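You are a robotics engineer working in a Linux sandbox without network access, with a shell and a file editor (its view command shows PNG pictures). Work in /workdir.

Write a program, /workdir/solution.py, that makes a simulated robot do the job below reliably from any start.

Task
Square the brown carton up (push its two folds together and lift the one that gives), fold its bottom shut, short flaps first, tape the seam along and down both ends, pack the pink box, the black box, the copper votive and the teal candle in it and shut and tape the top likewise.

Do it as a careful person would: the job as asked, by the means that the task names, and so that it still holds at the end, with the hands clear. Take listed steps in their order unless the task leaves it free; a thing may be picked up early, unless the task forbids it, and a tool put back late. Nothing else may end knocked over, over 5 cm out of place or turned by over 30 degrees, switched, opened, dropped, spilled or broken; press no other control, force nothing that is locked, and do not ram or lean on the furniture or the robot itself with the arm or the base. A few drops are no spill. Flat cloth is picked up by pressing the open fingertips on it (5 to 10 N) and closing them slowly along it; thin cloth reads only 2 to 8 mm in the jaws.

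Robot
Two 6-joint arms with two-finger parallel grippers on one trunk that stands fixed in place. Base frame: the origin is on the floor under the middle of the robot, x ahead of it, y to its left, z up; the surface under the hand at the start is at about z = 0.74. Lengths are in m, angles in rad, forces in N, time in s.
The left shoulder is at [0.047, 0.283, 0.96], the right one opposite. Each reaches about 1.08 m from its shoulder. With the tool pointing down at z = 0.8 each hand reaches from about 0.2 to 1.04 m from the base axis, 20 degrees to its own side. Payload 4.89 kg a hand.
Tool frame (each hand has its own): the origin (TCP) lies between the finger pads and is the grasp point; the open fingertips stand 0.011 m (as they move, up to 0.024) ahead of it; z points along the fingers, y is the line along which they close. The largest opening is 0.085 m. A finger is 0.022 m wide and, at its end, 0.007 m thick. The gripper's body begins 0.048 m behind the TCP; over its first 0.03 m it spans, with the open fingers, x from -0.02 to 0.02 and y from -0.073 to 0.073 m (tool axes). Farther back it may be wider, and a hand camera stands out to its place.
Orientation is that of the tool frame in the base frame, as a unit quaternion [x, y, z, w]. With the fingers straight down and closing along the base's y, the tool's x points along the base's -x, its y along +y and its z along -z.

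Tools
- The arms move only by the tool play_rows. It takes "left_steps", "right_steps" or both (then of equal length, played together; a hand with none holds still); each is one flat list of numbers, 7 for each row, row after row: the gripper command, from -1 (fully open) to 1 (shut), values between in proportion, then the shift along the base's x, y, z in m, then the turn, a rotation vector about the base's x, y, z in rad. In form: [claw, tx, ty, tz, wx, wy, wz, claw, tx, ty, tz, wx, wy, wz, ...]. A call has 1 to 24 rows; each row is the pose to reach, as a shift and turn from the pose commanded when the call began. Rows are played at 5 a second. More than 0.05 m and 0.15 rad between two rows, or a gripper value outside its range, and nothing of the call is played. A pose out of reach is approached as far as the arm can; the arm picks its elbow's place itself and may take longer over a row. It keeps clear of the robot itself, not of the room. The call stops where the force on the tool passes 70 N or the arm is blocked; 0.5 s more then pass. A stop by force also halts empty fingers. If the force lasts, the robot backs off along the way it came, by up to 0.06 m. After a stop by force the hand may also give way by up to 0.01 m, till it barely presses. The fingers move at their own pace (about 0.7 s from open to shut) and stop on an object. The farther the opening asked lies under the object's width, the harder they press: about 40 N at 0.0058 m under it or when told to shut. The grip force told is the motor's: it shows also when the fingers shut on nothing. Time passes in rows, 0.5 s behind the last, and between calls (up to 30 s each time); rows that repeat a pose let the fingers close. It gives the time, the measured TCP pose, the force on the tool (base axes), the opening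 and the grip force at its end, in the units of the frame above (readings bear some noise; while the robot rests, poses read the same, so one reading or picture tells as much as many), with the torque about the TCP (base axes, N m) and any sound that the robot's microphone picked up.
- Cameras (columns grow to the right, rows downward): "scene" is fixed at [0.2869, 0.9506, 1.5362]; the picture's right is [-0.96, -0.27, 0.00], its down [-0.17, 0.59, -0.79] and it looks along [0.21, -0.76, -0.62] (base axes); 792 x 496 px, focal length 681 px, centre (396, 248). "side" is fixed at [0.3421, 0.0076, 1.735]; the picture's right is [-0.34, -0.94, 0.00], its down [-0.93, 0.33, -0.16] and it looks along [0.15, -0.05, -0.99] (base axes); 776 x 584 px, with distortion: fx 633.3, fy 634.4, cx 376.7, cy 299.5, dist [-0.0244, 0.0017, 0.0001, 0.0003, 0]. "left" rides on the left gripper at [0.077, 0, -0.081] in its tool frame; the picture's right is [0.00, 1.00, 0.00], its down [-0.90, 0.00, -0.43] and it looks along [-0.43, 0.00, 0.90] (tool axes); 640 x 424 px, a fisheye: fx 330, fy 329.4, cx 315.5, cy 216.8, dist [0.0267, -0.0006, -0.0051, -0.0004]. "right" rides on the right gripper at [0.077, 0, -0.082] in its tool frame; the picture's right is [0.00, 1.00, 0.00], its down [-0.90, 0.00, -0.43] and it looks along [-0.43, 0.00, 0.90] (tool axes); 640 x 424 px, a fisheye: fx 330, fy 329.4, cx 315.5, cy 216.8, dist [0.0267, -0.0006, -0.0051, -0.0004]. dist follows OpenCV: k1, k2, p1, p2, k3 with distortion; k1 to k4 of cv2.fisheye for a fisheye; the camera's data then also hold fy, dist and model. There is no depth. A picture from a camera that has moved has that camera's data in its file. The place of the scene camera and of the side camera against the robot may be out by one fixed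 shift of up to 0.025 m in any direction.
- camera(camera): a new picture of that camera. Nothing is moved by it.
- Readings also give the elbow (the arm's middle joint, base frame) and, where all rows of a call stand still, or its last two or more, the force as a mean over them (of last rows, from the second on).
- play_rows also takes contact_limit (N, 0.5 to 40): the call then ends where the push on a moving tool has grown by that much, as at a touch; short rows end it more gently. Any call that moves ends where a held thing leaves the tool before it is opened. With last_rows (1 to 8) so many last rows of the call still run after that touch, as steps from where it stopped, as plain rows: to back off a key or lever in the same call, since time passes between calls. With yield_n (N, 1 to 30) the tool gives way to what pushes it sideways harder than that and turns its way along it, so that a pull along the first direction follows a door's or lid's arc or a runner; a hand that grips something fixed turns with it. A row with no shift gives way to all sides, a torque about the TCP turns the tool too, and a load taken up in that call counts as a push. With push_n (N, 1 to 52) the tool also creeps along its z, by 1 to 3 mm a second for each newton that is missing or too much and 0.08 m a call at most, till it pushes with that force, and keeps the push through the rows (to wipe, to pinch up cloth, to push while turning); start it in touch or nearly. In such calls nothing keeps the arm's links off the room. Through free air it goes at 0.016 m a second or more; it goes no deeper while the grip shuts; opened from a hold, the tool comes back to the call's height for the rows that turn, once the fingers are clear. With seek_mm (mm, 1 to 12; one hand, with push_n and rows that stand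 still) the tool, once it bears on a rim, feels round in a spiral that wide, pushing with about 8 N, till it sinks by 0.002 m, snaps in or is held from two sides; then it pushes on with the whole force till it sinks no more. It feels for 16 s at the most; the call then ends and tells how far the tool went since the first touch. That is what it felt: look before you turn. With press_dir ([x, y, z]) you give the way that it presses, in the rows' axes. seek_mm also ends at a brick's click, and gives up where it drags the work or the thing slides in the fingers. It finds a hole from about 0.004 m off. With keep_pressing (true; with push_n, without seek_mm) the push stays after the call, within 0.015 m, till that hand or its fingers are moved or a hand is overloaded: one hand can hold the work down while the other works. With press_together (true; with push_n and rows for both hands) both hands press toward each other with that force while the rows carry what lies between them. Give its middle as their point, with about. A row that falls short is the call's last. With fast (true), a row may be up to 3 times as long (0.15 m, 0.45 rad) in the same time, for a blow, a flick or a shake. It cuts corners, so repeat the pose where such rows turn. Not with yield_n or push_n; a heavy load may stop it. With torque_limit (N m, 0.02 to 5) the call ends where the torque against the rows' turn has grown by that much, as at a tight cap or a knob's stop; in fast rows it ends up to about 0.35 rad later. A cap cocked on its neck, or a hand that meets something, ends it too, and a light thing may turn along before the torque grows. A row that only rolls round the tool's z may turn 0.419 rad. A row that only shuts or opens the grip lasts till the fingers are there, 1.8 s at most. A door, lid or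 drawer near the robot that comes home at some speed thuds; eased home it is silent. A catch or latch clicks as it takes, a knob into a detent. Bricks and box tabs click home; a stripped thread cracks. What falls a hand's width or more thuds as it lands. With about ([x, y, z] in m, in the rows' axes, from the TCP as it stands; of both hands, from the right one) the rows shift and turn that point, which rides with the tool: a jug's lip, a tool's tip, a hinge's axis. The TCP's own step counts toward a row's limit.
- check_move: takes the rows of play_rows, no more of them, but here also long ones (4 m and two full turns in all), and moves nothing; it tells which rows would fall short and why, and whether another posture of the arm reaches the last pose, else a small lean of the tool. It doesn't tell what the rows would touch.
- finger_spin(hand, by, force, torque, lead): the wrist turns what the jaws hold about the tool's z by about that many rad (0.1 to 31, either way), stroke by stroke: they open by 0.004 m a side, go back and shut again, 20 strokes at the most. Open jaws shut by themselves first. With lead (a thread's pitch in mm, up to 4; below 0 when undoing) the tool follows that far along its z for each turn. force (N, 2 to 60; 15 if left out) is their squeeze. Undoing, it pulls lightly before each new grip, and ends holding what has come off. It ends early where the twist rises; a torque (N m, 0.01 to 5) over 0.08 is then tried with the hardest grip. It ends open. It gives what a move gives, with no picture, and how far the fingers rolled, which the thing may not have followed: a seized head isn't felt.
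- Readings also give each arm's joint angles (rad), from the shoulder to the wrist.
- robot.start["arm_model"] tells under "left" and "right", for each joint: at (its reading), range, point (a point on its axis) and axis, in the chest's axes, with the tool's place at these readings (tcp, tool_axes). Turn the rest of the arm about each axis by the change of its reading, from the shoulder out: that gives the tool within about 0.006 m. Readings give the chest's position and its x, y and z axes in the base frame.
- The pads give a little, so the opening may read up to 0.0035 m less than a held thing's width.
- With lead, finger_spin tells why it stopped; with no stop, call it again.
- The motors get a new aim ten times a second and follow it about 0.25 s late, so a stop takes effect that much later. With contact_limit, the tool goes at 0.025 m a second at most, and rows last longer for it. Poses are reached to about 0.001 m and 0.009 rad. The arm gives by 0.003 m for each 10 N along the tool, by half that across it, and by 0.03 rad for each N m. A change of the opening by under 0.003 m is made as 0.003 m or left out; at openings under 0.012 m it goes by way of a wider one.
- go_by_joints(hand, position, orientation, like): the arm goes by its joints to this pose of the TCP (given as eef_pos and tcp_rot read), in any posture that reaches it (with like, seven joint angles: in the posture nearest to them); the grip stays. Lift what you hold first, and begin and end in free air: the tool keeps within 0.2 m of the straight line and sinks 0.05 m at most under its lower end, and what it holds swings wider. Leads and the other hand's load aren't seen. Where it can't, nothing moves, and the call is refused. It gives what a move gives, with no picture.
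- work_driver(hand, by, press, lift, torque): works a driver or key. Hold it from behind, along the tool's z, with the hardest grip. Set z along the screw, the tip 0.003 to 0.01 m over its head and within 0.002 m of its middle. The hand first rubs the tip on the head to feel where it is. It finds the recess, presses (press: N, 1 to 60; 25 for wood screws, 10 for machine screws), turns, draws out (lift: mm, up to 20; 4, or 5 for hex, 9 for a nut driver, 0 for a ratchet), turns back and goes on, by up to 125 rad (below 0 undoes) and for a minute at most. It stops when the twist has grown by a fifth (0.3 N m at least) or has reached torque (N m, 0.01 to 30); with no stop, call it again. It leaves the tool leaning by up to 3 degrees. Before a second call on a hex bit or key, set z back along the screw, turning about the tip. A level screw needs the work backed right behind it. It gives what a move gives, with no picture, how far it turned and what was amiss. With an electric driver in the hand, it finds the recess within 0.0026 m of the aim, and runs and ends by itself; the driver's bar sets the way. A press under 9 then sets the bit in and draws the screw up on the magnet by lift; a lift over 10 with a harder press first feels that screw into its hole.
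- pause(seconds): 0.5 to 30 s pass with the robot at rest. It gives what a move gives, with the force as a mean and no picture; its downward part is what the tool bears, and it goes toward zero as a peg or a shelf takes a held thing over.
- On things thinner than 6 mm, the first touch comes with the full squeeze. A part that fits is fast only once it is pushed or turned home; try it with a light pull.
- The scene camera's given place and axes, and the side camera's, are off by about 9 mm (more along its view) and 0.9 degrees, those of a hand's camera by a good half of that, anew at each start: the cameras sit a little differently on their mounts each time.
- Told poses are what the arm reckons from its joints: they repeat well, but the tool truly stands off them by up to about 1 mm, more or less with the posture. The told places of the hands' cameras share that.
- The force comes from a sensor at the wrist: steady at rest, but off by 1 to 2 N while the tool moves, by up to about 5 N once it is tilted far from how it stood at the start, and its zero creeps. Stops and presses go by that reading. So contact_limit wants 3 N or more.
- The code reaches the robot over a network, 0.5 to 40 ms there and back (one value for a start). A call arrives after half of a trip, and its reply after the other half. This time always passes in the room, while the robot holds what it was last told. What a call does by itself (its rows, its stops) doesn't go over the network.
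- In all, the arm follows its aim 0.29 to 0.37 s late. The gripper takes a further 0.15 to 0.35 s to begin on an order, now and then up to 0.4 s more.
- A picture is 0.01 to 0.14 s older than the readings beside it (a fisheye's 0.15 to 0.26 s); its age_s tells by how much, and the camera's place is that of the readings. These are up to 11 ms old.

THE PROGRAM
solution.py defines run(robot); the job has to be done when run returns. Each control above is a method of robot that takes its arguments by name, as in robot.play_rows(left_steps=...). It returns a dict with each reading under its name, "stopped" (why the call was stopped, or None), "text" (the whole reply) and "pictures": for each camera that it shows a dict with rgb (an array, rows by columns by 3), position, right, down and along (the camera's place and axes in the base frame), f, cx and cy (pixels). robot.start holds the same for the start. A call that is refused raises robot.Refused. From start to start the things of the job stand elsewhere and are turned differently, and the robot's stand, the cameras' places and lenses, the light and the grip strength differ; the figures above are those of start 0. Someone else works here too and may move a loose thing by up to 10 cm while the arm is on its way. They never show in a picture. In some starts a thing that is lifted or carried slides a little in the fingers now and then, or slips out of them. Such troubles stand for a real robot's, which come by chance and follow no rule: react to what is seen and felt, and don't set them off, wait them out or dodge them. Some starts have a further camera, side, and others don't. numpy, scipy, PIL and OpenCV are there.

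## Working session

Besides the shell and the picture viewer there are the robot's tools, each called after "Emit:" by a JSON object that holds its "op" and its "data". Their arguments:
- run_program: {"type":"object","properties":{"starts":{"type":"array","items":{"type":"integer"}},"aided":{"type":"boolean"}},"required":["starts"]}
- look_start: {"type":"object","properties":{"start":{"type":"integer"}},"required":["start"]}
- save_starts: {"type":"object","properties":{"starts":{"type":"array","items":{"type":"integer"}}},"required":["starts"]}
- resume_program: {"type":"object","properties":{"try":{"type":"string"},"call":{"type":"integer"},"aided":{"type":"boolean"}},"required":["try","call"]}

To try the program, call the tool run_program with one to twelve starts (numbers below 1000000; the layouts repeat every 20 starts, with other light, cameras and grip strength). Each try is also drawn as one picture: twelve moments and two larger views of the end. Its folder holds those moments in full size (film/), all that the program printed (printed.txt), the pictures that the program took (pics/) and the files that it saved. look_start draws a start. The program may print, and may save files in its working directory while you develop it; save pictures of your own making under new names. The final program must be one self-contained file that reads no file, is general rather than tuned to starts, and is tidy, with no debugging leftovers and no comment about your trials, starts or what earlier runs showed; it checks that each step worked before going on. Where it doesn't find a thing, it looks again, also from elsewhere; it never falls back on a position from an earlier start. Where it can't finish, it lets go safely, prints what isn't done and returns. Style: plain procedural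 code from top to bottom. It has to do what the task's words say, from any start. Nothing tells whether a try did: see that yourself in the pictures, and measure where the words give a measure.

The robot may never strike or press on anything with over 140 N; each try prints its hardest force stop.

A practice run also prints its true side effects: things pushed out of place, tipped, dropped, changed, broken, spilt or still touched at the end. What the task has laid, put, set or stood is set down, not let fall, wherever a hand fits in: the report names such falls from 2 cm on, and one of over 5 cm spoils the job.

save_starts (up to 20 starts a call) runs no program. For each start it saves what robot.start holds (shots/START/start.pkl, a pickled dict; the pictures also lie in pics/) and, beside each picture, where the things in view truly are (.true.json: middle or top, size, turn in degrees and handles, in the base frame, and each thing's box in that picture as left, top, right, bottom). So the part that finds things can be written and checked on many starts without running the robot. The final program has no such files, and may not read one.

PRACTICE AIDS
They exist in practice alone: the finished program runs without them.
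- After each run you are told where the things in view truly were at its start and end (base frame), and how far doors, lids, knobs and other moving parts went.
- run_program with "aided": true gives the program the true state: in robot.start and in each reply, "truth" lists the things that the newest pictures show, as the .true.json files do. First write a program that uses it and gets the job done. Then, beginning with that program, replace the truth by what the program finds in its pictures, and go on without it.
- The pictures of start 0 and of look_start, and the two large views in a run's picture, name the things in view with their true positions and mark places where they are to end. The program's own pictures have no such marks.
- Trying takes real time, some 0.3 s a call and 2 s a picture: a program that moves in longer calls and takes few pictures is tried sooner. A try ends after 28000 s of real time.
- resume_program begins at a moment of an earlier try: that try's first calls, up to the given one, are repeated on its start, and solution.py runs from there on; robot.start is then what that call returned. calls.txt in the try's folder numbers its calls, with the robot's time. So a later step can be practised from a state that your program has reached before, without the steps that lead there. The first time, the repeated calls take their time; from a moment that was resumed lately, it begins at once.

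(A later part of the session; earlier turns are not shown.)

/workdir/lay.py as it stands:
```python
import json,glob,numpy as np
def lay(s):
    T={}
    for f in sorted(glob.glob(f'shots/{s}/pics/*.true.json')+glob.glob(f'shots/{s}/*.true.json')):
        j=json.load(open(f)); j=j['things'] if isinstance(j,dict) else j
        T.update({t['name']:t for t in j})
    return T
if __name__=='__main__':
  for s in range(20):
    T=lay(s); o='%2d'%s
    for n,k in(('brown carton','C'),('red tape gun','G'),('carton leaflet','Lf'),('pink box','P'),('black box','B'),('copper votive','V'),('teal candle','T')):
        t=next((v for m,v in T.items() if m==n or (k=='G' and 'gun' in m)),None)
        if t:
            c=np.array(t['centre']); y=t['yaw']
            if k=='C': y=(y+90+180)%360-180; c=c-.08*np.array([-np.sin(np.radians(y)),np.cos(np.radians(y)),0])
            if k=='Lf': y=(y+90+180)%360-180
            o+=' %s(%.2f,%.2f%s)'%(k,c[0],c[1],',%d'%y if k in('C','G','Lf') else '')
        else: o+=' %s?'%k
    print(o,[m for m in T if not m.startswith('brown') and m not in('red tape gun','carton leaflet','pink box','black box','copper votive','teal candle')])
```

```bash
cd /workdir && cat src/p7_job.py | sed -n 331,570p; cat src/p9_run.py
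```

```text
    hand, way = choose_drag()
    trace('drag', hand, way)
    travel(left=up(0.06) @ hand, left_gap=0)
    must(move(left=up(0.015) @ hand, hold=2), 'going to the tape gun')
    tare = force('left')
    move(left=up(-0.008) @ hand, contact_limit=6)
    bear('left', -Z, 12, tare)
    move(left=nudged('left', way), step=0.008, hold=1)
    must(move(left=nudged('left', 0.06 * Z)), 'leaving the tape gun')
    place_thing('gun', shift(way) @ W['things']['gun'])
    find_again('gun')


def fetch_gun():
    """Lift the gun. Its handle rises first in a loose grip, so that the head hangs lower than it is to be for taping."""
    for _ in range(8):
        slant = gun_slant(W['things']['gun'])
        trace('gun slant', slant, gun_room(W['things']['gun'][None], slant))
        if gun_room(W['things']['gun'][None], slant)[0] <= 0:
            drag_gun()
            continue
        travel(left=up(0.05) @ W['things']['gun'] @ gun_grip(slant) @ up(-0.06), left_gap=0.06)
        if not still_there('gun'):
            continue
        hand = W['things']['gun'] @ gun_grip(slant)
        move(left=hand @ up(-0.045), hold=1)
        if not move(left=hand, contact_limit=7):
            grip(left=0.0195)
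            W['load']['left'] = gun_load(GUN_LEAN, GUN_SAG)
            if holds_gun():
                move(left=up(0.2 * sin(GUN_LEAN + 5 - slant)) @ hand, step=0.01, hold=2)
                grip(left=0)
            if holds_gun() and not move(left=up(0.17) @ hand, step=0.02, hold=1) and holds_gun():
                del W['blocks']['gun']
                return
            del W['load']['left']
        grip(left=0.06)
        withdraw('left')
    raise Stuck('the tape gun could not be picked up')


def return_gun():
    """Lay the gun down where it was taken from; if it has slipped, find it and see to that."""
    home = W['things']['gun']
    for _ in range(3):
        hand = home @ gun_grip(gun_slant(home))
        W['load']['left'] = gun_load(GUN_LEAN, GUN_SAG)
        if holds_gun() and bring('left', up(0.17) @ hand, 'gun'):
            slide = gun_slide()
            trace('slide', slide)
            nearer = home @ shift(-max(slide - 0.016, 0), 0, 0)
            hand = nearer @ gun_grip(gun_slant(nearer))
            move(left=[up(0.17) @ hand, up(0.025) @ hand], step=0.015, hold=2)
        laid = holds_gun()
        if laid:
            move(left=up(-0.002) @ hand, contact_limit=8)
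        del W['load']['left']
        grip(left=0.06)
        withdraw('left')
        if laid:
            return place_thing('gun', home)
        find_again('gun', W['lost'] @ inv(gun_grip(GUN_LEAN)))
        if same_place(W['things']['gun'], home, 3):
            return
        fetch_gun()
    raise Stuck('the tape gun could not be put back')


def true_gun(hinge):
    """Push the gun's head against the carton's left wall, which turns it in the fingers to a known lean."""
    frame = W['things']['carton']
    travel(left=frame @ truing_pose(hinge, 0.07))
    must(move(left=frame @ truing_pose(hinge, 0), step=0.01, hold=2), 'truing the tape gun')
    must(move(left=frame @ up(0.06) @ truing_pose(hinge, 0.025), step=0.025), 'leaving the wall')
    W['load']['left'] = gun_load(GUN_LEAN)


def hold_beside_seam(hinge):
    """The right hand gives the seam free and holds the carton down beside it."""
    frame = W['things']['carton']
    W['grip']['right'] = 0.066
    lifted = nudged('right', 0.04 * Z)
    must(move(right=[lifted, shift(-0.11 * frame[:3, 1]) @ lifted]), 'leaving the seam')
    W['grip']['right'] = 0
    must(move(right=up(0.03) @ frame @ side_hold(hinge), hold=2), 'going to the side')
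    note(W['reply'], ['right'])
    W['tare'] = force('right')
    must(move(right=up(-0.003) @ frame @ side_hold(hinge), step=0.008, hold=2), 'holding the carton')


def lay_tape(hinge):
    """Roll the tape up the near end, along the seam and down the far end, and cut it.

    Returns whether the tape was heard to run on each of the three, and to part only at the blade."""
    frame = W['things']['carton']
    ahead = frame[:3, 0]

    def roll(*points, step=0.006):
        must(move(left=[frame @ taping_pose(hinge, *point) for point in points], step=step, hold=2), 'taping')

    def ran(rips):
        whole = heard('rip') >= rips and not heard('snap') and holds_gun()
        trace('tape heard', heard('rip'), heard('snap'), whole)
        W['heard'] = []
        return whole

    def press_on_wall(x, z, pitch, way):
        roll((x, z, pitch), step=0.012)
        tare = force('left')
        x += way * bear('left', way * ahead, 2.6, tare, 0.024, 800)
        for twist in (2, 3.5, 5.5, 8, 11):
            roll((x, z, pitch, way * twist))
            if way * (tare - force('left')) @ ahead > 6:
                break
        trace('wall', x, twist, way * (tare - force('left')) @ ahead)
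        return x, way * twist

    travel(left=frame @ taping_pose(hinge, -0.145, 0.01, 15))
    near, twist = press_on_wall(-0.133, -0.047 if hinge == BOTTOM_UP else -0.044, 15, 1)
    roll((near, -0.028, 15, twist))
    W['heard'] = []
    roll((near, 0.004, 15, twist), (near, 0.012, 14, 1), (near + 0.003, 0.02, 10), (near + 0.011, 0.027, 4),
         (near + 0.023, 0.027, 0))
    if not ran(1):
        return False
    tare = force('left')
    roll((near + 0.023, 0.019, 0))
    top = 0.019 - bear('left', -Z, 8, tare, 0.016)
    beyond = near + 0.238 + top
    for x, pitch, sink in ((-0.07, -3, 0), (-0.04, -5, 0), (0.02, -5, 0), (0.06, -20, 0.001), (0.075, -35, 0.0025),
                           (0.09, -50, 0.0025)):
        top -= sink
        roll((x, top, pitch), step=0.008)
        if x == -0.04 and W['grip']['right'] > 0:
            if not ran(1):
                return False
            hold_beside_seam(hinge)
        if (tare - force('left')) @ ahead > 5:
            return False
        top -= bear('left', -Z, 8, tare, 0.004, 2500 + 28 * pitch)
    roll((beyond, top, -50))
    if not ran(3):
        return False
    far, twist = press_on_wall(beyond, top - 0.01, -50, -1)
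    whole = ran(0)
    roll((far, top - 0.064, -50, twist))
    trace('near, top, beyond, far', near, top, beyond, far)
    whole = whole and heard('rip') > 0
    W['heard'] = []
    for depth, pitch in ((0.064, -42), (0.06, -38), (0.054, -34), (0.046, -29)):
        roll((far, top - depth, pitch, twist))
        if heard('snap'):
            break
    roll((far, top - depth, pitch))
    return whole and heard('snap') > 0


def clear_gun():
    """Take the gun's head off the carton, whichever face it is on."""
    frame = W['things']['carton']
    x = apply(inv(frame) @ W['aim']['left'] @ inv(gun_grip(GUN_LEAN)), ROLLER)[0]
    out = frame[:3, 0] * np.sign(x) * (abs(x) > 0.1)
    must(move(left=[nudged('left', 0.03 * out + 0.01 * Z), nudged('left', 0.045 * out + 0.085 * Z)], step=0.015),
         'leaving the tape')


def tape_seam(hinge):
    """The left hand tapes while the right one holds the flaps down; afterwards they must stay shut by themselves."""
    state = 'bottom shut' if hinge == BOTTOM_UP else 'top shut'
    for _ in range(4):
        fetch_gun()
        bear('right', -Z, 12 if W['grip']['right'] > 0 else 18, W['tare'])
        try:
            true_gun(hinge)
            whole = gun_slide() < 0.022 and lay_tape(hinge)
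        except Stuck:
            if holds_gun():
                raise
            whole = False
        clear_gun()
        if whole:
            withdraw('right')
        return_gun()
        if whole and see_carton(state, state.replace('shut', 'sprung')) == state:
            return
        if whole or not see_carton(state, hands=['left']):
            break
    raise Stuck('the tape does not hold')


# ---------------------------------------------------------------- packing

def splay_flaps():
    """Bend the top flaps outward, so that the hand has room to go in."""
    frame = W['things']['carton']
    for out in (X, Y):
        path = splay_path(out)
        travel(*[frame @ T for T in path[0]], left_gap=0, right_gap=0)
        must(move(*both(frame, path[1:2]), step=0.02), 'going between the flaps')
        must(move(*both(frame, path[2:]), step=0.01, hold=2), 'bending the flaps out')
        must(move(*both(frame, path[4:1:-2] + path[:1]), step=0.02), 'leaving the flaps')
    place_carton('splayed', frame)
    if not see_carton('splayed'):
        raise Stuck('the open carton is not to be found')


def pack(name):
    """Set a good down on the carton's floor, which is felt at the right depth."""
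    for _ in range(6):
        if not pick_up(name):
            if not set_aside(name) and not set_aside(nearest_good(name)):
                break
            continue
        result = put_down(W['things']['carton'] @ packed_pose(name), 0.21)
        if result == 'blocked' and see_carton('splayed', hands=['left']):
            result = put_down(W['things']['carton'] @ packed_pose(name), 0.21)
        if result == 'down':
            del W['blocks'][name]
            return
        if result == 'blocked':
            break
        find_again(name, W['lost'])
    raise Stuck('the %s could not be packed' % name)


def pack_goods():
    W['work'] = W['work at the station']
    for name in GOODS:
        pack(name)
    if not see_carton('splayed'):
        raise Stuck('the packed carton is not to be found')


# ---------------------------------------------------------------- the job

STEPS = [('find the things', survey),
         ('square the carton up', square_up),
         ('stand it on end', stand_on_end),
         ('fold its bottom shut', lambda: fold_flaps(BOTTOM_UP)),
         ('tape its bottom', lambda: tape_seam(BOTTOM_UP)),
         ('turn it upright', turn_over),
         ('spread its top flaps', splay_flaps),
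         ('pack the goods', pack_goods),
         ('fold its top shut', lambda: fold_flaps(UPRIGHT)),
         ('tape its top', lambda: tape_seam(UPRIGHT))]


def let_go():
    """Put down what is held, as far as that can be done, and take the hands off the work."""
    chores = []
    if 'left' in W['load'] and holds_gun():
        chores += [clear_gun, return_gun]
    if 'right' in W['load'] and gripping('right'):
        chores.append(put_down)
    chores += [lambda hand=hand: move(**{hand: nudged(hand, 0.08 * Z)}, contact_limit=15) for hand in reversed(HANDS)]
    for chore in chores:
        try:
            chore()
        except Exception as why:
            print('While letting go:', why)


def run(robot):
    """Do the steps in their order; each checks its own work and raises Stuck if it cannot be made good."""
    start_up(robot)
    for i, (_, step) in enumerate(STEPS):
        try:
            step()
        except Exception as why:
            let_go()
            print('Stopped: %s. Not done: %s.' % (why, '; '.join(what for what, _ in STEPS[i:])))
            return
    print('The carton is set up, packed and taped.')
```

```bash
cd /workdir && cat src/p5_find.py; cat src/x_dev.py
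```

```text
# ---------------------------------------------------------------- finding the things

# For each hand's camera: where it is, the spot of the table that it looks at, and the side of its picture's foot.
SURVEY = [(((0.38, 0.35, 1.3), (0.62, 0.35), 0), ((0.32, -0.18, 1.3), (0.55, -0.15), 0)),
          (((0.55, 0.24, 1.26), (0.6, -0.1), -75), ((0.5, -0.25, 1.36), (0.6, -0.42), -70)),
          (((0.55, 0.42, 1.28), (0.65, 0.55), 70), ((0.55, -0.14, 1.26), (0.6, 0.18), 75)),
          (((0.56, 0.25, 1.23), (0.56, 0.2), 0), ((0.54, -0.14, 1.23), (0.54, -0.12), 0))]

# name: tone, shape, the faces to search by, step, yaws, inset, and the least score and share of outline that will do
SOUGHT = {
    'flat': ('card', flat_shape, [rectangle(-0.131, 0.131, -0.183, 0.183, 0.008)], 0.02, range(-88, 89, 8), 0.015, 0.45, 0.6),
    'table': ('grey', table_shape, table_shape(), 0.02, range(-60, 31, 5), 0.02, 0.15, 0.25),
    'leaflet': ('paper', leaflet_shape, leaflet_shape(), 0.02, range(-66, 37, 6), 0.012, 0.1, 0.3),
    'gun': ('red', gun_shape, gun_shape()[:2], 0.012, range(-180, 180, 10), 0.009, 0.35, 0.55),
}


def table_places(step, near=None):
    """Places to search: all over the table, or round a pose."""
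    places = grid(0.6, 0.1, 0.6, 0.7, step) if near is None else grid(*near[:2, 3], 0.13, 0.13, step)
    if 'table' not in W['things']:
        return places
    local = apply(inv(W['things']['table']), places)
    return places[(local[:, :2] > 0).all(1) & (local[:, :2] < (0.62, 1.1)).all(1)]


def find(name, views, near=None):
    """The pose of a thing in these views, sought everywhere or round near; None if it is not to be seen."""
    if name in GOODS:
        return find_good(name, views, near)
    kind, shape, faces, step, yaws, inset, least_score, least_share = SOUGHT[name]
    places = table_places(step, near)
    if name == 'table':
        places = grid(0.32, -0.25, 0.28, 0.26, step)
        views = cover(views, [apply(W['things']['flat'], rectangle(-0.15, 0.15, -0.2, 0.2, 0.005))])
    guess, score = search(faces, kind, views, places, yaws, inset)
    values, share = fit(shape, kind, views, guess)
    trace(name, values, score, share)
    return flat_pose(*values) if score > least_score and share > least_share else None


def find_good(name, views, near):
    """A good is sought by its colour, and then fitted by its edges."""
    kind, length, _, _ = GOODS[name]
    faces = good_shape(name)
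    places = table_places(0.01, near)
    places = places[norm(places - W['base']['right'], axis=1) < 0.97]
    if 'leaflet' in W['things']:
        views = cover(views, [apply(W['things']['leaflet'], face) for face in leaflet_shape()])
    spots = np.c_[places + 0.005 * Z, np.full(len(places), 0.01)][:, None]
    places = places[ball_gap(spots, [W['blocks'][other] for other in ('carton', 'gun', 'leaflet') if other in W['blocks']]) > 0]
    best, merit = None, 0
    for _ in range(3):
        guess, score = search(faces[:1], kind, views, places, range(0, 180, 15) if length else [0], 0.009)
        yaws = guess[2] + np.arange(-24, 25, 6) if length else [0]
        start, _ = search(faces[:1], 'any', views, grid(*guess[:2], 0.024, 0.024, 0.004), yaws, 0.003)
        values, share = fit(lambda: faces, 'any', views, start, reaches=(3, 3))
        trace(name, values, score, share)
        if share > 0.65 and score > 0.12 and share + score > merit:
            best, merit = flat_pose(values[0], values[1], values[2] if length else 0), share + score
        if merit > 1.2 or score < 0.12:
            break
        places = places[norm(places[:, :2] - guess[:2], axis=1) > 0.03]
    return best


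# state: the carton's own frame in its frame on the table, its upper hinges' height, its upper flaps' bend and how sure that is
STATES = {
    'lying': (LYING, BOTTOM_UP, 0, 3),
    'sleeve': (np.eye(4), BOTTOM_UP, 0, 8),
    'bottom shut': (np.eye(4), BOTTOM_UP, 90, 0.5),
    'bottom sprung': (np.eye(4), BOTTOM_UP, 45, 2),
    'on end': (TUMBLES[1], BOTTOM_UP, 90, 0.5),
    'open': (np.eye(4), UPRIGHT, 0, 8),
    'splayed': (np.eye(4), UPRIGHT, -22, 8),
    'top shut': (np.eye(4), UPRIGHT, 90, 0.5),
    'top sprung': (np.eye(4), UPRIGHT, 45, 2),
}


def carton_faces(state, shear, *bends):
    return [apply(STATES[state][0], face) for face in carton_shape(STATES[state][1], shear, *bends)]


def find_carton(views, state, shear):
    """The score and the share of the carton's outline that is seen if it is in this state, and its x, y, yaw, shear and bends."""
    near = W['things']['carton']
    usual, trust = [shear] + [STATES[state][2]] * 4, [5] + [STATES[state][3]] * 4
    guess, score = search(carton_faces(state, *usual), 'card', views, grid(*near[:2, 3], 0.144, 0.144, 0.012),
                          heading(near) + np.arange(-48, 49, 6), 0.01, near)
    values, share = fit(lambda *own: carton_faces(state, *own), 'card', views, (*guess, *usual), trust, (14, 10, 6, 3, 3))
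    trace(state, values, score, share)
    return score, share, values, state


def place_carton(state, T, *own):
    own = own or [0] + [STATES[state][2]] * 4
    W['things']['carton'], W['shear'], W['bends'] = T, own[0], vec(own[1:])
    W['blocks']['carton'] = hull(T, np.concatenate(carton_faces(state, *own)))


def vantage(hand, target, distance, swing=0, other=None):
    """A pose with room from which the hand's camera looks down at the target, from its own side if it can.

    The other hand is at the poses other meanwhile, if they are given."""
    wanted = SIDE[hand] * (125 + swing)
    options = sorted(itertools.product(range(0, 360, 15), (50, 60, 70, 80), (1, 1.2)),
                     key=lambda o: abs(wrap(o[0] - wanted)) + 1.5 * abs(o[1] - 58) + 100 * o[2])
    poses = vec([viewpoint(hand, target + scale * distance * vec(cos(around) * cos(high), sin(around) * cos(high), sin(high)),
                           target, -vec(cos(around), sin(around), 0)) for around, high, scale in options])
    q = {hand: solve_joints(hand, poses)[:, None]}
    if other is not None:
        second = HANDS[hand == 'left']
        q[second] = solve_joints(second, np.reshape(other, (1, -1, 4, 4)))
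    free = room(q, obstacles(), dict.fromkeys(HANDS, WIDE), W['load'], only=hand).min(1)
    if free.max() < 0:
        raise Stuck('no place to look from')
    return poses[np.argmax(free >= min(0.04, free.max()))]


def inspect(target, distance, swing, hands):
    """Two pictures of a spot: one from each hand, or from two places of one hand."""
    views = []
    for aside in (0, -55)[:3 - len(hands)]:
        poses = {hand: W['aim'][hand] for hand in HANDS if hand not in hands}
        for hand in hands:
            poses[hand] = vantage(hand, target, distance, swing + aside, poses.get(HANDS[hand == 'left']))
        travel(**{hand: poses[hand] for hand in hands})
        views += [look(hand) for hand in hands]
    return views


def see_carton(*states, hands=HANDS):
    """Look at the carton, from elsewhere if need be; note where it is and return which of these states it is in.

    The first state is the one expected, which wins a near tie."""
    middle = apply(W['things']['carton'], 0.1 * Z)
    for distance, swing, least in ((0.42, 0, 0.6), (0.5, 35, 0.55), (0.55, -30, 0.48)):
        views = inspect(middle, distance, swing, hands)
        fits = [find_carton(views, state, shear) for state in states for shear in ((5, 22, 40) if state == 'lying' else (0,))]
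        _, share, values, state = max(fits, key=lambda found: found[0] + found[1] + 0.08 * (found[3] == states[0]))
        if share > least:
            place_carton(state, flat_pose(*values[:3]), *values[3:])
            return state
    return None


def hands_for(name):
    return ['right'] if name in GOODS else ['left'] if name == 'gun' else HANDS


def find_again(name, *spots):
    """Look for a thing that may have moved: round these spots or its last place, then from farther off and everywhere."""
    spots += (W['things'][name],)
    for distance, swing, close in ((0.34, 0, True), (0.4, 60, True), (0.45, 30, False), (0.55, -30, False)):
        for spot in spots:
            found = find(name, inspect(vec(*spot[:2, 3], TABLE), distance, swing, hands_for(name)), spot if close else None)
            if found is not None:
                return place_thing(name, found)
    raise Stuck('the %s is not to be found' % ('carton' if name == 'flat' else name))


def same_place(a, b, slack=1):
    return norm(a[:3, 3] - b[:3, 3]) < 0.01 * slack and abs(wrap(heading(a) - heading(b), 180)) < 8 * slack


def still_there(name):
    """Take a last look from where the hands hover, and from elsewhere in doubt; note where the thing is."""
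    last, hovering = W['things'][name], {hand: W['aim'][hand] for hand in hands_for(name)}
    found = find(name, [look(hand) for hand in hovering], last)
    if found is not None and same_place(found, last):
        place_thing(name, found)
        return True
    find_again(name)
    if same_place(W['things'][name], last):
        travel(**hovering)
    return same_place(W['things'][name], last)


def gun_slide():
    """How far the gun has slid forward in the fingers, by how its handle looks to the hand's camera."""
    view = look('left')
    red = np.nan_to_num(2 * tone(view, 'red') - 1)

    def match(at):
        gun = W['at']['left'] @ inv(gun_grip(at[1])) @ shift(at[0], 0, 0)
        return (red * silhouette(view, [apply(gun, face) for face in gun_shape()[1:]])).sum()

    return max(itertools.product(np.arange(0, 0.08, 0.004), range(13, GUN_SAG + 1, 4)), key=match)[0]


def survey():
    """Look over the table with both hands' cameras, again from elsewhere if need be, and find everything."""
    must(move(*[up(max(0, 1.13 - W['aim'][hand][2, 3])) @ W['aim'][hand] for hand in HANDS]), 'raising the hands')
    W['blocks']['unknown'] = block(shift(0.9, 0, 0), (1.3, 2, 1.05))
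    views = []
    for aside in (0, 0.06, -0.05):
        for pair in SURVEY:
            travel(*[viewpoint(hand, vec(eye) + aside * X, (*spot, TABLE), vec(cos(foot), sin(foot), 0))
                     for hand, (eye, spot, foot) in zip(HANDS, pair)])
            views += [look(hand) for hand in HANDS]
        calibrate(views)
        W['things'] = {}
        for name in (*SOUGHT, *GOODS):
            found = find(name, views)
            if found is None:
                break
            place_thing(name, found)
        else:
            del W['blocks']['unknown']
            return
    raise Stuck('not found: ' + name)



import pickle, copy, traceback, time as _time
DEV = dict(log=open('log.txt', 'w'), pics=[], states={}, truth={})
np.set_printoptions(suppress=True, precision=3, linewidth=200)


def trace(*a):
    def f(x):
        if np.shape(x) == (4, 4):
            return '(%.3f %.3f %.3f | %.1f)' % (*x[:3, 3], heading(x))
        return np.round(x * 1.0, 3) if isinstance(x, (float, np.ndarray, np.floating)) else x
    print('%6.1f' % W['reply']['time'], *[f(x) for x in a], file=DEV['log'], flush=True)


def snapshot(name):
    DEV['states'][name] = copy.deepcopy({k: v for k, v in W.items() if k != 'robot'})
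    pickle.dump(DEV['states'], open('state.pkl', 'wb'))


class Proxy:
    def __init__(self, robot):
        self.r, self.start, self.Refused = robot, robot.start, robot.Refused

    def __getattr__(self, name):
        def call(**k):
            r = getattr(self.r, name)(**k)
            if name == 'camera':
                p = r['pictures'][k['camera']]
                t = r.get('truth') or []
                t = {x['name']: x for x in (t['things'] if isinstance(t, dict) else t)}
                DEV['truth'].update(t)
                DEV['pics'].append(dict({a: b for a, b in p.items() if a != 'rgb'}, hand=k['camera'], at=dict(W['at']), truth=t, t=W['reply']['time'],
                                        reply=W['reply'], askew=W['askew'], things=dict(W['things']), blocks=dict(W['blocks'])))
                pickle.dump(DEV['pics'], open('views.pkl', 'wb'))
                c = t.get('brown carton')
                g = t.get('red tape gun')
                if g and 'left' in W['load'] and len(W['load']) == 1:
                    G = inv(W['at']['left'] @ inv(gun_grip(GUN_LEAN)))
                    m = apply(G, g['centre']) - 0.029 * Z
                    d = m + 0.029 * Z - apply(G, g['handles'][0])
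                    trace('gun off', (m * 1000).round(), 'twist %.1f lean %.1f' % (np.degrees(np.arctan2(d[2], d[0])), np.degrees(np.arctan2(d[1], d[0])) - 10.8), W['reply']['left_ft_torque'])
                if c:
                    trace('  pic', len(DEV['pics']) - 1, k['camera'], 'TRUE', c['centre'], c.get('yaw'), c.get('tilt'),
                          ' '.join('%s=%d' % (''.join(w[0] for w in n.split()[2:]), x['now']) for n, x in sorted(t.items()) if 'now' in x and 'carton' in n))
                else:
                    trace('  pic', len(DEV['pics']) - 1, k['camera'])
            else:
                extra = ' | '.join(l for l in r['text'].split('\n') if not l.startswith(('left_', 'right_', 'time', 'chest', 'left joints', 'right joints')))
                print('%6.1f' % r['time'], '   .', *['%s%s F%s o%.0f' % (h[0], np.round(vec(r[h + '_eef_pos']) * 1000).astype(int).tolist(), r[h + '_contact_force'], r[h + '_opening'] * 1000) + ('g%.0f' % r[h + '_finger_force'] if r[h + '_finger_force'] > 2 and r[h + '_opening'] > .001 else '')
                                                 for h in HANDS], extra[:230], file=DEV['log'], flush=True)
                if DEV.get('spy'):
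                    note(r)
                    self.camera(camera='scene')
            return r
        return call


def run(robot):
    if not STATE:
        start_up(Proxy(robot))
    else:
        W['robot'] = Proxy(robot)
        W.update(pickle.loads(__import__('zlib').decompress(__import__('base64').b64decode(STATE))))
    for i, (what, step) in list(enumerate(STEPS))[FIRST:LAST]:
        snapshot(i)
        DEV['spy'] = i in SPY
        trace('=====', i, what)
        try:
            step()
        except (Exception, SystemExit) as why:
            print('FAILED', i, what, repr(why)[:200], 't=%.0f' % W['reply']['time'])
            trace(traceback.format_exc())
            W['robot'].camera(camera='scene')
            isinstance(why, SystemExit) or let_go()
            break
    else:
        snapshot(i + 1)
        print('done', i, 't=%.0f' % W['reply']['time'])
    W['robot'].camera(camera='scene')
```

```bash
cd /workdir && cat src/p6_plan.py
```

```text
# ---------------------------------------------------------------- choosing where to work

def leg(left=None, right=None, gaps=(0, 0), load=None):
    """A stretch of work to be checked for room: each hand's poses and opening, and what the left hand carries.

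    A left hand with no poses waits at AWAY."""
    poses = {hand: np.reshape(T, (-1, 4, 4)) for hand, T in zip(HANDS, (left, right)) if T is not None}
    return poses, dict(zip(HANDS, gaps)), {'left': load}


def least_room(frames, legs, blocks, least=None):
    """For each frame, the least room that the arms have on these legs; frames with none are not followed up."""
    least = np.full(len(frames), 0.04) if least is None else least.copy()
    for poses, gaps, loads in legs:
        alive = np.flatnonzero(least > 0)
        for part in np.array_split(alive, len(alive) // 400 + 1) if len(alive) else ():
            q = {hand: solve_joints(hand, frames[part, None] @ T) for hand, T in poses.items()}
            free = room({'left': solve_joints('left', AWAY), **q}, blocks, gaps, loads).min(1)
            for angles in q.values():
                free[(np.abs(np.diff(angles, axis=1)) > 2.6).any((1, 2))] = -1
            least[part] = np.minimum(least[part], free)
    return least


def low_balls(legs, bulk):
    """Those balls, of the hands on these legs and of the carton's bulk, that come low enough to meet a good."""
    balls = np.concatenate([bulk] + [carried(T, hand_balls(gaps[hand])).reshape(-1, 4) for poses, gaps, _ in legs
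                                     for hand, T in poses.items()])
    return balls[balls[:, 2] - balls[:, 3] < 0.085]


def goods_near(balls, margin):
    """For each good, whether it stands within this margin of balls[..., n, 4]."""
    return np.stack([ball_gap(balls, [W['blocks'][name]]) < margin for name in GOODS], -1)


def table_room(frames, x, y):
    """How far a rectangle of these half sizes stays inside the table's front and right edges."""
    corners = carried(inv(W['things']['table']) @ frames, np.c_[rectangle(-x, x, -y, y, 0), np.zeros(4)])
    return corners[..., :2].min((-1, -2))


def closing_legs(hinge, splay):
    short, straddle = short_flaps_path(hinge, splay), straddle_path(hinge)
    left, right = left_flap_path(hinge, splay), right_flap_path(hinge, splay)
    return [leg(*zip(*short[:2], short[-1])), leg(short[-1][0], [straddle[0], straddle[-1]], (0, WIDE)),
            leg(left[:2] + left[-1:], straddle[-1], (0, WIDE)), leg(left[-1], right[:2] + right[-1:], (0, 0.06))]


def taping_legs(hinge):
    first = [taping_pose(hinge, *at) for at in ((-0.145, 0.01, 15), (-0.135, -0.059, 15), (-0.045, 0.012, -3))]
    second = [taping_pose(hinge, *at) for at in ((-0.04, 0.012, -5), (0.09, 0.012, -52), (0.125, -0.056, -52),
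                                                 (0.125, -0.056, -35), (0.155, -0.05, -35))]
    return [leg(second, side_hold(hinge), (0.022, 0), gun_load(GUN_LEAN)),
            leg(first, right_flap_path(hinge, 0)[-1], (0.022, 0.06), gun_load(GUN_LEAN)),
            leg([truing_pose(hinge, gap) for gap in (0.07, 0)], right_flap_path(hinge, 0)[-1], (0.022, 0.06), gun_load(GUN_LEAN))]


def tumble_legs(spread):
    base = up(TABLE)
    paths = [inv(base) @ tumble_path(k, base, base, spread, 0.012)[0][::5] for k in (1, 0)]
    return [leg(*zip(up(0.06) @ path[0], *path), gaps=(0.06, 0.06)) for path in paths]


def packing_legs():
    splays = [leg(*zip(*splay_path(out)[::6])) for out in (X, Y)]
    return splays + [leg(right=[up(h) @ packed_pose(name) @ good_grip(name) for h in (0, 0.2)], gaps=(0, 0.055))
                     for name in GOODS]


def stations():
    """Where to fold, tape and pack the carton, best first; with the way to squeeze it there and the low balls of that work."""
    places = grid(0.54, 0.08, 0.2, 0.2, 0.02)
    frames = vec([pose(place) @ turn(Z, yaw) for place in places for yaw in range(-8, 49, 8)])
    fixed = obstacles('carton', *GOODS)
    bulk = np.r_[box_balls(0.125, 0.1, 0.01, 0.26), box_balls(0.145, 0.12, 0.15, 0.19), box_balls(0.145, 0.09, 0.02, 0.2)]
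    least = np.minimum(table_room(frames, 0.115, 0.09), ball_gap(carried(frames, bulk), fixed)).clip(max=0.02)
    for hinge, spin in ((UPRIGHT, 0), (BOTTOM_UP, 0), (BOTTOM_UP, 4)):
        least = least_room(frames @ turn(Z, spin), taping_legs(hinge), obstacles('carton', 'gun', *GOODS), least)
    least = least_room(frames, closing_legs(UPRIGHT, 25) + closing_legs(BOTTOM_UP, 0) + packing_legs(), fixed, least)
    options = []
    for spread in (45, 32):
        free = least_room(frames, tumble_legs(spread), fixed, least)
        around = uniform_filter(free.clip(0).reshape(21, 21, -1), 3, mode='constant').ravel()
        balls = low_balls(tumble_legs(spread) + taping_legs(BOTTOM_UP), bulk)
        for i in np.flatnonzero(free > 0):
            placed = carried(frames[i], balls)
            options.append((free[i] + around[i] - 0.006 * goods_near(placed, 0.012).sum(), frames[i], spread, placed))
    return [option[1:] for option in sorted(options, key=lambda option: -option[0])]


def upend_room(lying, station, slant, blocks):
    """The least room while the sleeve is taken from where it lies to the station, and the low balls of that."""
    frames = upend_frames(lying, station)
    pairs = [[frames[0] @ T for T in pinch_pair(slant, 0.065)]]
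    pairs += [[frame @ T for T in pinch_pair(slant)] for frame in frames[:2] + frames[3::2] + frames[-1:]]
    legs = [leg(*zip(*pairs, [station @ T for T in pinch_pair(slant, 0.06)]), gaps=(0.046, 0.046))]
    bulk = carried(vec(frames), box_balls(0.11, 0.085, 0.002, 0.26))
    free = min(least_room(np.eye(4)[None], legs, blocks)[0], ball_gap(bulk[1:], blocks).min())
    lowered = [({hand: up(-TABLE) @ T for hand, T in poses.items()}, gaps, loads) for poses, gaps, loads in legs]
    return free, low_balls(lowered, bulk[1:].reshape(-1, 4) - (0, 0, TABLE, 0)) + (0, 0, TABLE, 0)


def best_upending(lying, station, blocks):
    """That room and those balls for the best slant of the hands, and the slant."""
    return max(((*upend_room(lying, station, slant, blocks), slant) for slant in (45, 50, 56, 64)),
               key=lambda found: min(found[0], 0.02))


SQUARED = shift(0, -0.06, 0)


def choose_opening_place(flat, station, taken):
    """Where to square the flat carton up, as near as may be to where it lies.

    Also returns the goods in the way of that, and the low balls of that and of standing the carton on end."""
    frames = vec([pose(place) @ turn(Z, heading(flat) + spin) for place in grid(*flat[:2, 3], 0.16, 0.14, 0.02)
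                  for spin in range(-32, 33, 8)])
    way, spin = norm(frames[:, :2, 3] - flat[:2, 3], axis=1), np.tile(np.abs(range(-32, 33, 8)), len(frames) // 9)
    slid = way + spin > 1e-6
    fixed = obstacles('carton', *GOODS)
    sheet = vec([(x, y, 0.006, 0) for x in np.linspace(-0.131, 0.131, 10) for y in np.linspace(-0.185, 0.185, 14)])
    arcs = [squaring_pair(2, -0.006)] + [squaring_pair(angle, 0) for angle in (14, 45, 100)]
    legs = [leg(*zip(*arcs), gaps=(0.05, 0.05)), leg(right=pressing_path(), gaps=(0, 0.05))]
    least = np.where(slid, ball_gap(carried(frames, sheet), fixed) - 0.006, 1)
    least = least_room(frames, legs, fixed, np.minimum(least, table_room(frames, 0.07, 0.19)).clip(max=0.02))
    least[slid] = least_room(frames, [leg(*slide_pair(0.01))], fixed, least)[slid] - 0.006
    alive = np.flatnonzero(least > 0.002)
    near = goods_near(carried(frames[alive], low_balls(legs, sheet[:0])), 0.004)
    near[slid[alive]] |= goods_near(carried(frames[alive][slid[alive]], low_balls(legs, sheet)), 0.008)
    for share in (0.25, 0.5, 0.75):
        passing = vec([blend(flat, T, share) for T in frames[alive]]).reshape(-1, 4, 4)
        near |= goods_near(carried(passing, sheet), 0.0) & slid[alive, None]
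    costs = slid[alive] + 8 * way[alive] + 0.02 * spin[alive] + 1.5 * (near & ~taken).sum(1) + 60 * (0.012 - least[alive]).clip(0)
    options = []
    for k in np.argsort(costs):
        if options and costs[k] > min(option[0] for option in options):
            break
        frame = frames[alive[k]]
        free, balls = min((best_upending(frame @ SQUARED @ shift(0, aside, 0), station, fixed)[:2] for aside in (-0.018, 0.012)),
                          key=lambda found: found[0])
        if free > 0.002 and ball_gap(carried(blend(flat, frame, 0.5), sheet), fixed) > -0.002:
            more = goods_near(balls, 0.008) & ~near[k]
            options.append((costs[k] + 1.5 * (more & ~taken).sum() + 100 * max(0.015 - free, 0), frame, near[k],
                            np.r_[balls, carried(frame, low_balls(legs, sheet)), carried(blend(flat, frame, 0.5), sheet)]))
    if not options:
        raise Stuck('no place to square the carton up at')
    return min(options, key=lambda option: option[0])[1:]


def grasp_legs(name, hold):
    return [leg(right=[up(height) @ hold for height in (0, 0.03, 0.08, 0.2)], gaps=(0, GOODS[name][2] + 0.014))]


def choose_grasp(name, odd=False, but=()):
    """How a good is best gripped: its frame, turned, the hand's pose in that frame, and the room there.

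    An odd grip, which will not do for packing, may be off the middle, shallow and tilted, and may brush other goods."""
    _, length, _, height = GOODS[name]
    frames = vec([W['things'][name] @ turn(Z, spin) for spin in range(0, 360, 180 if length else 15)])
    oddities = itertools.product((0, -0.01, 0.01, -0.02, 0.02) if length else [0], (0, SPOTS[name][2] - 0.014), (0, -10, 10, -20))
    options = []
    for offset, rise, tilt in oddities if odd else [(0, 0, 0)]:
        hold = shift(offset, 0, rise) @ turn(Y, tilt, (0, 0, height - SPOTS[name][2])) @ good_grip(name)
        free = least_room(frames, grasp_legs(name, hold), obstacles(name, *but)) + 0.007 * odd
        free = least_room(frames, grasp_legs(name, hold), obstacles(*GOODS, *but), free)
        twist = np.nan_to_num(np.abs(solve_joints('right', frames @ hold)[:, 5]), nan=9)
        merit = np.minimum(free, 0.012) - 0.0005 * twist - 0.1 * abs(offset) - 0.15 * rise - 0.0001 * abs(tilt) - (free < 0.002)
        options += zip(merit, frames, [hold] * len(frames), free)
    return max(options, key=lambda option: option[0])[1:]


def gun_room(frames, slant):
    """The room that the left hand has at this slant to take the gun up from each of these frames."""
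    hand = gun_grip(slant)
    return least_room(frames, [leg([hand, hand @ up(-0.06), up(0.05) @ hand @ up(-0.06), up(0.17) @ hand], gaps=(0.06, 0))],
                      obstacles('gun'))


def gun_slant(gun):
    """The most slanting hand that reaches the gun's handle."""
    return max(range(GUN_LEAN, -5, -5), key=lambda slant: min(gun_room(gun[None], slant)[0], 0.01))


def choose_drag():
    """The pose in which the shut left hand presses on the gun's hub, and the shortest way to where the handle can be gripped."""
    gun, blocks = W['things']['gun'], obstacles('gun')
    ways = grid(0, 0, 0.18, 0.18, 0.015) * (1, 1, 0)
    frames = vec([shift(way) @ gun for way in ways])
    free = np.maximum(gun_room(frames, 0), gun_room(frames, 10))
    free = np.min([free, table_room(frames, 0.06, 0.06), ball_gap(carried(frames, GUN_BALLS), blocks) + 0.01], 0)
    for share in (0.33, 0.67):
        free = np.minimum(free, ball_gap(carried(vec([shift(share * way) @ gun for way in ways]), GUN_BALLS), blocks) + 0.025)
    for way in sorted(ways[free > 0.015], key=norm)[:20]:
        hands = vec([tip(apply(gun, HUB), lean(tilt, way), turn(Z, spin)[:3, 0]) for tilt in (10, 25)
                     for spin in range(0, 360, 30)])
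        ends = [np.eye(4), up(0.06), shift(way), up(0.06) @ shift(way)]
        rooms = np.min([least_room(end @ hands, [leg(np.eye(4))], blocks) for end in ends], 0)
        if rooms.max() > 0.005:
            return hands[rooms.argmax()], way
    raise Stuck('no room to take the tape gun')


def open_carton(station):
    """The room that the carton takes while it is packed."""
    return hull(station, np.concatenate(carton_shape(UPRIGHT, 0, *[-25] * 4)) * (1.06, 1.08, 1))


def choose_parking(name):
    """A spot for a good that is out of the way of all the work, and where it can be set down and gripped again; or None."""
    _, length, width, height = GOODS[name]
    frames = vec([pose(place) @ turn(Z, spin) for place in table_places(0.015) for spin in range(0, 360, 30)])
    half, radius = max(length - width, 0) / 2, width * (0.65 if length else 0.5)
    ends = carried(frames, vec((half, 0, 0.01, radius), (-half, 0, 0.01, radius)))
    local = apply(inv(W['things']['table']), frames[:, :3, 3])
    least = np.min([ball_gap(ends, obstacles(name)) - 0.015, local[:, :2].min(1) - 0.035, 0.56 - local[:, 0]], 0).clip(max=0.012)
    least = least_room(frames, grasp_legs(name, good_grip(name)), obstacles(name) + [open_carton(W['station'])], least)
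    least = least_room(frames, grasp_legs(name, choose_grasp(name, True)[1]), obstacles(name), least)
    earlier = [other for other in list(GOODS)[:list(GOODS).index(name)] if other in W['blocks']]
    work = np.concatenate([W['work']] + [carried(np.matmul(*choose_grasp(other, True, ['carton', name])[:2]),
                                                 hand_balls(GOODS[other][2] + 0.014))
                                         for other in earlier])
    spread = work[:, 3] ** 2 - (work[:, 2] - TABLE - height - 0.01).clip(0) ** 2
    work = np.c_[work[:, :2], np.full(len(work), TABLE + 0.01), np.sqrt(spread.clip(0))][spread >= 0]
    for part in np.array_split(np.flatnonzero(least > 0), 20):
        least[part] = np.minimum(least[part], pair_gap(ends[part], work[None]) - 0.01)
    if least.max() <= 0.002:
        return None
    distance = norm(frames[:, :3, 3] - W['things'][name][:3, 3], axis=1)
    return frames[np.argmax(np.where(least > 0.002, least - 0.01 * distance, -1))]


def in_the_way(work, margin):
    """For each good, whether it is this near the work's balls or has too little room to be gripped beside the open carton."""
    carton, W['blocks']['carton'] = W['blocks']['carton'], open_carton(W['station'])
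    cramped = [choose_grasp(name, but=GOODS)[2] < margin * 0.4 for name in GOODS]
    W['blocks']['carton'] = carton
    return goods_near(work, margin) | cramped


def plan_parking(wanted, urgent):
    """Spots for as many of the wanted goods as can be moved, in the order of moving; each is noted as standing there."""
    waiting, moves = [name for name, flag in zip(GOODS, wanted) if flag], []
    while waiting:
        rooms = {name: choose_grasp(name, True)[2] for name in waiting}
        name = max(waiting, key=lambda name: rooms[name] + (rooms[name] > 0.012 and urgent[list(GOODS).index(name)]))
        waiting.remove(name)
        spot = choose_parking(name) if rooms[name] > 0.002 else None
        if spot is not None:
            moves.append((name, spot))
            place_thing(name, spot)
    return moves


def plan_clearing(upending):
    """The goods to put aside for the work at the station, with their spots; and whether that leaves none in the way."""
    W['work'] = W['work at the station']
    if upending:
        W['work'] = np.r_[W['work'], best_upending(W['things']['carton'], W['station'], obstacles('carton', *GOODS))[1]]
    things, blocks = dict(W['things']), dict(W['blocks'])
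    moves = plan_parking(in_the_way(W['work'], 0.005), goods_near(W['work'], 0.005))
    clear = not goods_near(W['work'], 0).any()
    W.update(things=things, blocks=blocks)
    return moves, clear


def plan_work():
    """Choose the station. Returns where to square the carton up, and the goods to put aside first with their spots."""
    things, blocks = W['things'], W['blocks']
    for W['station'], W['spread'], work in stations()[:12]:
        W.update({'things': dict(things), 'blocks': dict(blocks), 'work at the station': work})
        try:
            place, near, more = choose_opening_place(things['flat'], W['station'], in_the_way(work, 0.012))
            W['work'] = np.r_[work, more]
            moves = plan_parking(in_the_way(work, 0.012) | near | goods_near(more, 0.008), near)
            place_carton('lying', place @ SQUARED)
            if all(name in dict(moves) for name, flag in zip(GOODS, near) if flag) and plan_clearing(True)[1]:
                return place, moves
        except Stuck:
            continue
        finally:
            W.update(things=things, blocks=blocks)
    raise Stuck('no place to work at')
```

```bash
cd /workdir && ls runs/064_start304 runs/064_start304/pics | head -40; cat runs/064_start304/log.txt | tail -20; cat e_p.py; cat rect5.py; cat dev.py
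```

```text
runs/064_start304:
calls.txt
film
film.png
log.txt
pics
printed.txt
solution.py
state.pkl
views.pkl

runs/064_start304/pics:
165_left.json
165_left.png
166_right.json
166_right.png
169_right.json
169_right.png
172_right.json
172_right.png
173_scene.json
173_scene.png
174_scene.json
174_scene.png
 280.4   pic 0 left TRUE [0.408, 0.066, 0.871] -154.0 90 bbf=90 btf=0 bw=92 fbf=90 ftf=0 lbf=89 lw=87 rbf=89 rtf=0 rw=87
 280.4   pic 1 right TRUE [0.408, 0.066, 0.871] -154.0 90 bbf=90 btf=0 bw=92 fbf=90 ftf=0 lbf=89 lw=87 rbf=89 rtf=0 rw=87
 280.4 bottom shut [ 0.441 -0.008 26.811  3.269 90.    90.    90.001 89.961] 0.627 0.707
 284.3    . l[500, 550, 1220] F[0.1, -0.1, -0.4] o61 r[384, -114, 1122] F[0.1, 0.3, 0.6] o0 
 286.7    . l[500, 550, 1220] F[0.2, -0.4, 0.0] o61 r[324, -82, 963] F[-0.3, 1.3, 0.9] o85 
 286.7 WALL -1 0.182 2
 286.7   pic 2 right TRUE [0.408, 0.066, 0.871] -154.0 90 bbf=90 btf=0 bw=92 fbf=90 ftf=0 lbf=89 lw=87 rbf=89 rtf=0 rw=87
 292.0    . l[500, 550, 1219] F[0.3, 0.1, -0.3] o61 r[571, 44, 963] F[0.6, -1.1, -1.2] o85 
 292.0 WALL 1 0.182 3
 292.0   pic 3 right TRUE [0.408, 0.066, 0.871] -154.0 90 bbf=90 btf=0 bw=92 fbf=90 ftf=0 lbf=89 ltf=0 lw=87 rbf=89
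 292.0 Traceback (most recent call last):
  File "solution.py", line 2107, in run
    step()
    ~~~~^^
  File "solution.py", line 2146, in peek
    raise SystemExit
SystemExit

 292.0   pic 4 scene TRUE [0.408, 0.066, 0.871] -154.0 90 bbf=90 btf=0 bw=92 fbf=90 ftf=0 lbf=89 ltf=0 lw=87 rbf=89
 292.0   pic 5 scene TRUE [0.408, 0.066, 0.871] -154.0 90 bbf=90 btf=0 bw=92 fbf=90 ftf=0 lbf=89 ltf=0 lw=87 rbf=89


def walls(hinge, ends=(-1, 1), hand='right'):
    F = W['things']['carton']
    for e in ends:
        best = None
        for back, aside, high in itertools.product((0.1, 0.13, 0.07), (0, -0.05, 0.05, -0.1, 0.1), (0.08, 0.12, 0.16, 0.2)):
            eye, tg = apply(F, (e * (LONG + back), aside, hinge + high)), apply(F, (e * LONG, 0, hinge - 0.03))
            for turn_ in (0, 60, -60):
                T = viewpoint(hand, eye, tg, turn(Z, turn_)[:3, :3] @ unit((tg - eye) * (1, 1, 0)))
                q = {h: solve_joints(h, T if h == hand else W['aim'][h]) for h in HANDS}
                fr = room(q, obstacles(), dict.fromkeys(HANDS, WIDE), only=hand)
                c = (high + 0.03) / back + 5 * abs(aside) + abs(turn_) / 200
                if fr > 0.025 and (best is None or c < best[0]):
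                    best = c, T
        if best:
            travel(**{hand: best[1]}, **{hand + '_gap': WIDE})
            trace('WALL', e, hinge, len(DEV['pics']))
            look(hand)


def peek():
    note(W['robot'].start, HANDS)
    W['grip'].update(left=0.06, right=0)
    withdraw('right')
    see_carton('bottom shut')
    travel(left=AWAY)
    walls(BOTTOM_UP)
    raise SystemExit


STEPS[4] = ('peek', peek)
"""rect5.py RUN... : for each taping of a run, the top view and both walls, small"""
exec(open('/workdir/dev.py').read())
import re
rows=[]
for d in sys.argv[1:]:
  for D in sorted(glob.glob('runs/'+d+'*')):
    d=D.split('/')[-1]
    S=pickle.load(open(D+'/state.pkl','rb')); P=pickle.load(open(D+'/views.pkl','rb'))
    Wl=[l.split() for l in open(D+'/log.txt') if ' WALL ' in l]
    row=[]
    for H in ('0.182','0.105'):
        ws=[w for w in Wl if w[3]==H]
        if not ws:
            row.append(np.zeros((110,410,3),np.uint8)); continue
        H=float(H); i0=int(ws[0][4]); T=P[i0]['things']['carton']; part=[]
        def rect(i,pts):
            v=run_views(d,[i])[0]; uv=project(v,apply(T,pts))
            return np.clip(cv2.remap(v['raw'],uv.astype(np.float32),None,cv2.INTER_CUBIC)*1.2,0,255).astype(np.uint8)
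        for side in (-1,0,1):
            if side==0:
                x,y=np.meshgrid(np.linspace(-.125,.125,250),np.linspace(.055,-.055,110))
                part.append(rect(i0-2,np.stack([x,y,np.full_like(x,H+.002)],-1))); continue
            w=[w for w in ws if int(w[2])==side]
            if not w: part.append(np.zeros((110,80,3),np.uint8)); continue
            y,z=np.meshgrid(np.linspace(.04,-.04,80),np.linspace(H+.005,H-.105,110))
            im=rect(int(w[0][4]),np.stack([np.full_like(y,side*(LONG+.0018)),y,z],-1)); im[65,:8]=255; im[:,-1]=0; im[:,0]=0
            part.append(im)
        row.append(np.hstack(part))
    im=np.ascontiguousarray(np.hstack(row)); cv2.putText(im,d[4:],(84,12),0,.4,(0,0,255),1); rows.append(im)
from PIL import Image
cols=2 if len(rows)>3 else 1
while len(rows)%cols: rows.append(0*rows[0])
Image.fromarray(np.vstack([np.hstack(rows[i:i+cols]) for i in range(0,len(rows),cols)])).save('v/a.png')
import pickle,glob,time,json,os,sys
exec(''.join(open(f).read() for f in sorted(glob.glob('/workdir/src/p[0-9]*.py'))))
from lay import lay
class R: pass
def boot(s):
    W.clear(); r=R(); r.start=pickle.load(open(f'/workdir/shots/{s%20}/start.pkl','rb')); start_up(r)
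    W['mount']={h:inv(W['at'][h])@camera_pose(r.start['pictures'][h]) for h in HANDS}
    W['askew']={h:np.eye(4) for h in HANDS}
    return r
def survey_views(s):
    if s>9: V=run_views('023_start%d'%s,range(8)); W['things']={}; W['askew']={h:np.eye(4) for h in HANDS}; W['blocks']={k:W['blocks'][k] for k in ('bench','mast','head') if k in W['blocks']}; return V,lay(s)
    boot(s); d=sorted(glob.glob(f'/workdir/runs/02[23]_start{s}'))[-1]; out=pickle.load(open(d+'/views.pkl','rb'))
    fs=[f for f in sorted(glob.glob(d+'/pics/*.png')) if '/000_' not in f]; V=[]; T=lay(s%20)
    for p,f in zip(out,fs):
        p['rgb']=cv2.imread(f)[:,:,::-1].copy(); W['at']=p['at']; V.append(make_view(p['hand'],p))
        W['mount'][p['hand']]=inv(p['at'][p['hand']])@camera_pose(p)
        t=p['truth']; T.update({x['name']:x for x in (t['things'] if isinstance(t,dict) else t)})
    return V,T
def show(ims,f='/workdir/v/a.png',cols=4,w=480):
    ims=[cv2.resize(np.ascontiguousarray(i),(w,int(w*ims[0].shape[0]/ims[0].shape[1])),interpolation=cv2.INTER_AREA if w<=i.shape[1] else cv2.INTER_CUBIC) for i in ims]
    ims=[i if i.ndim==3 else cv2.cvtColor(i,cv2.COLOR_GRAY2RGB) for i in ims]
    ims+=[ims[0]*0]*(-len(ims)%cols)
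    cv2.imwrite(f,np.vstack([np.hstack(ims[i:i+cols]) for i in range(0,len(ims),cols)])[:,:,::-1])
def u8(c,k=140): return np.clip(np.nan_to_num(c*k,nan=0),0,255).astype(np.uint8)
np.set_printoptions(suppress=True,precision=4,linewidth=200)
def draw(v,faces,im=None,col=(0,255,0)):
    im=u8(v['colours']) if im is None else im
    for f in faces:
        b=np.linspace(f,np.roll(f,-1,0),8,axis=1).reshape(-1,3); cv2.polylines(im,[np.round(project(v,b)*16).astype(np.int32)],True,col,1,cv2.LINE_AA,4)
    return im
def crop(im,uv,r): return cv2.getRectSubPix(im,(2*r,2*r),tuple(map(float,np.clip(uv,0,[639,423]))))
ar=np.arange
def truth_world(s):
    boot(s)
    for n,T in pickle.load(open('/workdir/v/world%d.pkl'%s,'rb')).items(): place_thing(n,T)
    W['gun home']=W['things']['gun']
def xy(T): return '(%.3f %.3f %.0f)'%(T[0,3],T[1,3],heading(T))

def trace(*a): print('   ',*[np.round(x,3) if isinstance(x,(float,np.ndarray,np.floating)) else x for x in a])
def run_views(d,idx=None):
    d=sorted(glob.glob('/workdir/runs/'+d))[-1]; boot(int(d.split('start')[-1])); out=pickle.load(open(d+'/views.pkl','rb'))
    fs=[f for f in sorted(glob.glob(d+'/pics/*.png')) if '/000_' not in f][-len(out):]; V=[]
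    for i,(p,f) in enumerate(zip(out,fs)):
        if (idx is not None and i not in idx) or p['hand']=='scene': continue
        p['rgb']=cv2.imread(f)[:,:,::-1].copy(); W['at']=p['at']; W['reply']=p['reply']; v=make_view(p['hand'],p); v['truth']=p['truth']; V.append(v)
        W['mount'][p['hand']]=inv(p['at'][p['hand']])@camera_pose(p); W['askew']=p['askew']; W['things']=p['things']; W['blocks']=p['blocks']
    return V
def state(d,k):
    d=sorted(glob.glob('/workdir/runs/'+d))[-1]; W.update(pickle.load(open(d+'/state.pkl','rb'))[k])

def why(frame,legs,blocks):
    for k,(poses,gaps,loads) in enumerate(legs):
        q={h:solve_joints(h,frame@T) for h,T in poses.items()}; b={h:arm_balls(h,q[h],gaps[h],loads.get(h)) for h in q}; d={}
        for h in q:
            lo,hi=W['limits'][h]; sl=np.minimum(q[h]-lo,hi-q[h]).min(0)*.3
            d[h[0]+'j%d'%np.nan_to_num(sl,nan=-1).argmin()]=np.nan_to_num(sl,nan=-1).min()
            d[h[0]+'own']=np.minimum(pair_gap(b[h][...,:5,:],b[h][...,18:,:]),pair_gap(b[h][...,9:17,:],b[h][...,23:,:])+.015).min()
            d[h[0]+'table']=(b[h][...,2]-b[h][...,3]).min()-TABLE+.025
            for n in blocks: d[h[0]+':'+n[:7]]=ball_gap(b[h],[W['blocks'][n]]).min()
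        if len(q)==2: d['pair']=pair_gap(b['left'],b['right']).min()
        print('   leg',k,' '.join('%s=%.0f'%(n,v*1000) for n,v in sorted(d.items(),key=lambda x:np.nan_to_num(x[1],nan=-1))[:3] if not v>=.035))
def why2(s,*fr,lim=15):
  import io,contextlib
  truth_world(s); bl=[n for n in W['blocks'] if n!='carton' and n not in GOODS]
  for f in fr:
    F=flat_pose(*f); b=io.StringIO()
    with contextlib.redirect_stdout(b):
        why(F,taping_legs(UPRIGHT)+taping_legs(BOTTOM_UP),[n for n in bl if n!='gun']); why(F,closing_legs(UPRIGHT,25)+closing_legs(BOTTOM_UP,0)+packing_legs()+tumble_legs(32)+tumble_legs(45),bl)
    names='tU2 tU1 tUt tB2 tB1 tBt cU0 cU1 cU2 cB0 cB1 cB2 spX spY p0 p1 p2 p3 t32b t32a t45b t45a'.split()
    bad=lambda l:[x for x in l.replace(' =','=').split()[2:] if '=' in x and float(x.split('=')[1])<lim]
    print(' ',f,'table %.3f'%table_room(F[None],.11,.085)[0],' | '.join(n+' '+' '.join(bad(l)) for n,l in zip(names,b.getvalue().split('\n')) if bad(l)))
```

```bash
cd /workdir && python3 -c "
import cv2,numpy as np
a=cv2.imread('runs/064_start304/pics/169_right.png');b=cv2.imread('runs/064_start304/pics/172_right.png')
cv2.imwrite('v/a.png',np.hstack([a,b]))"
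```

```text
(no output)
```

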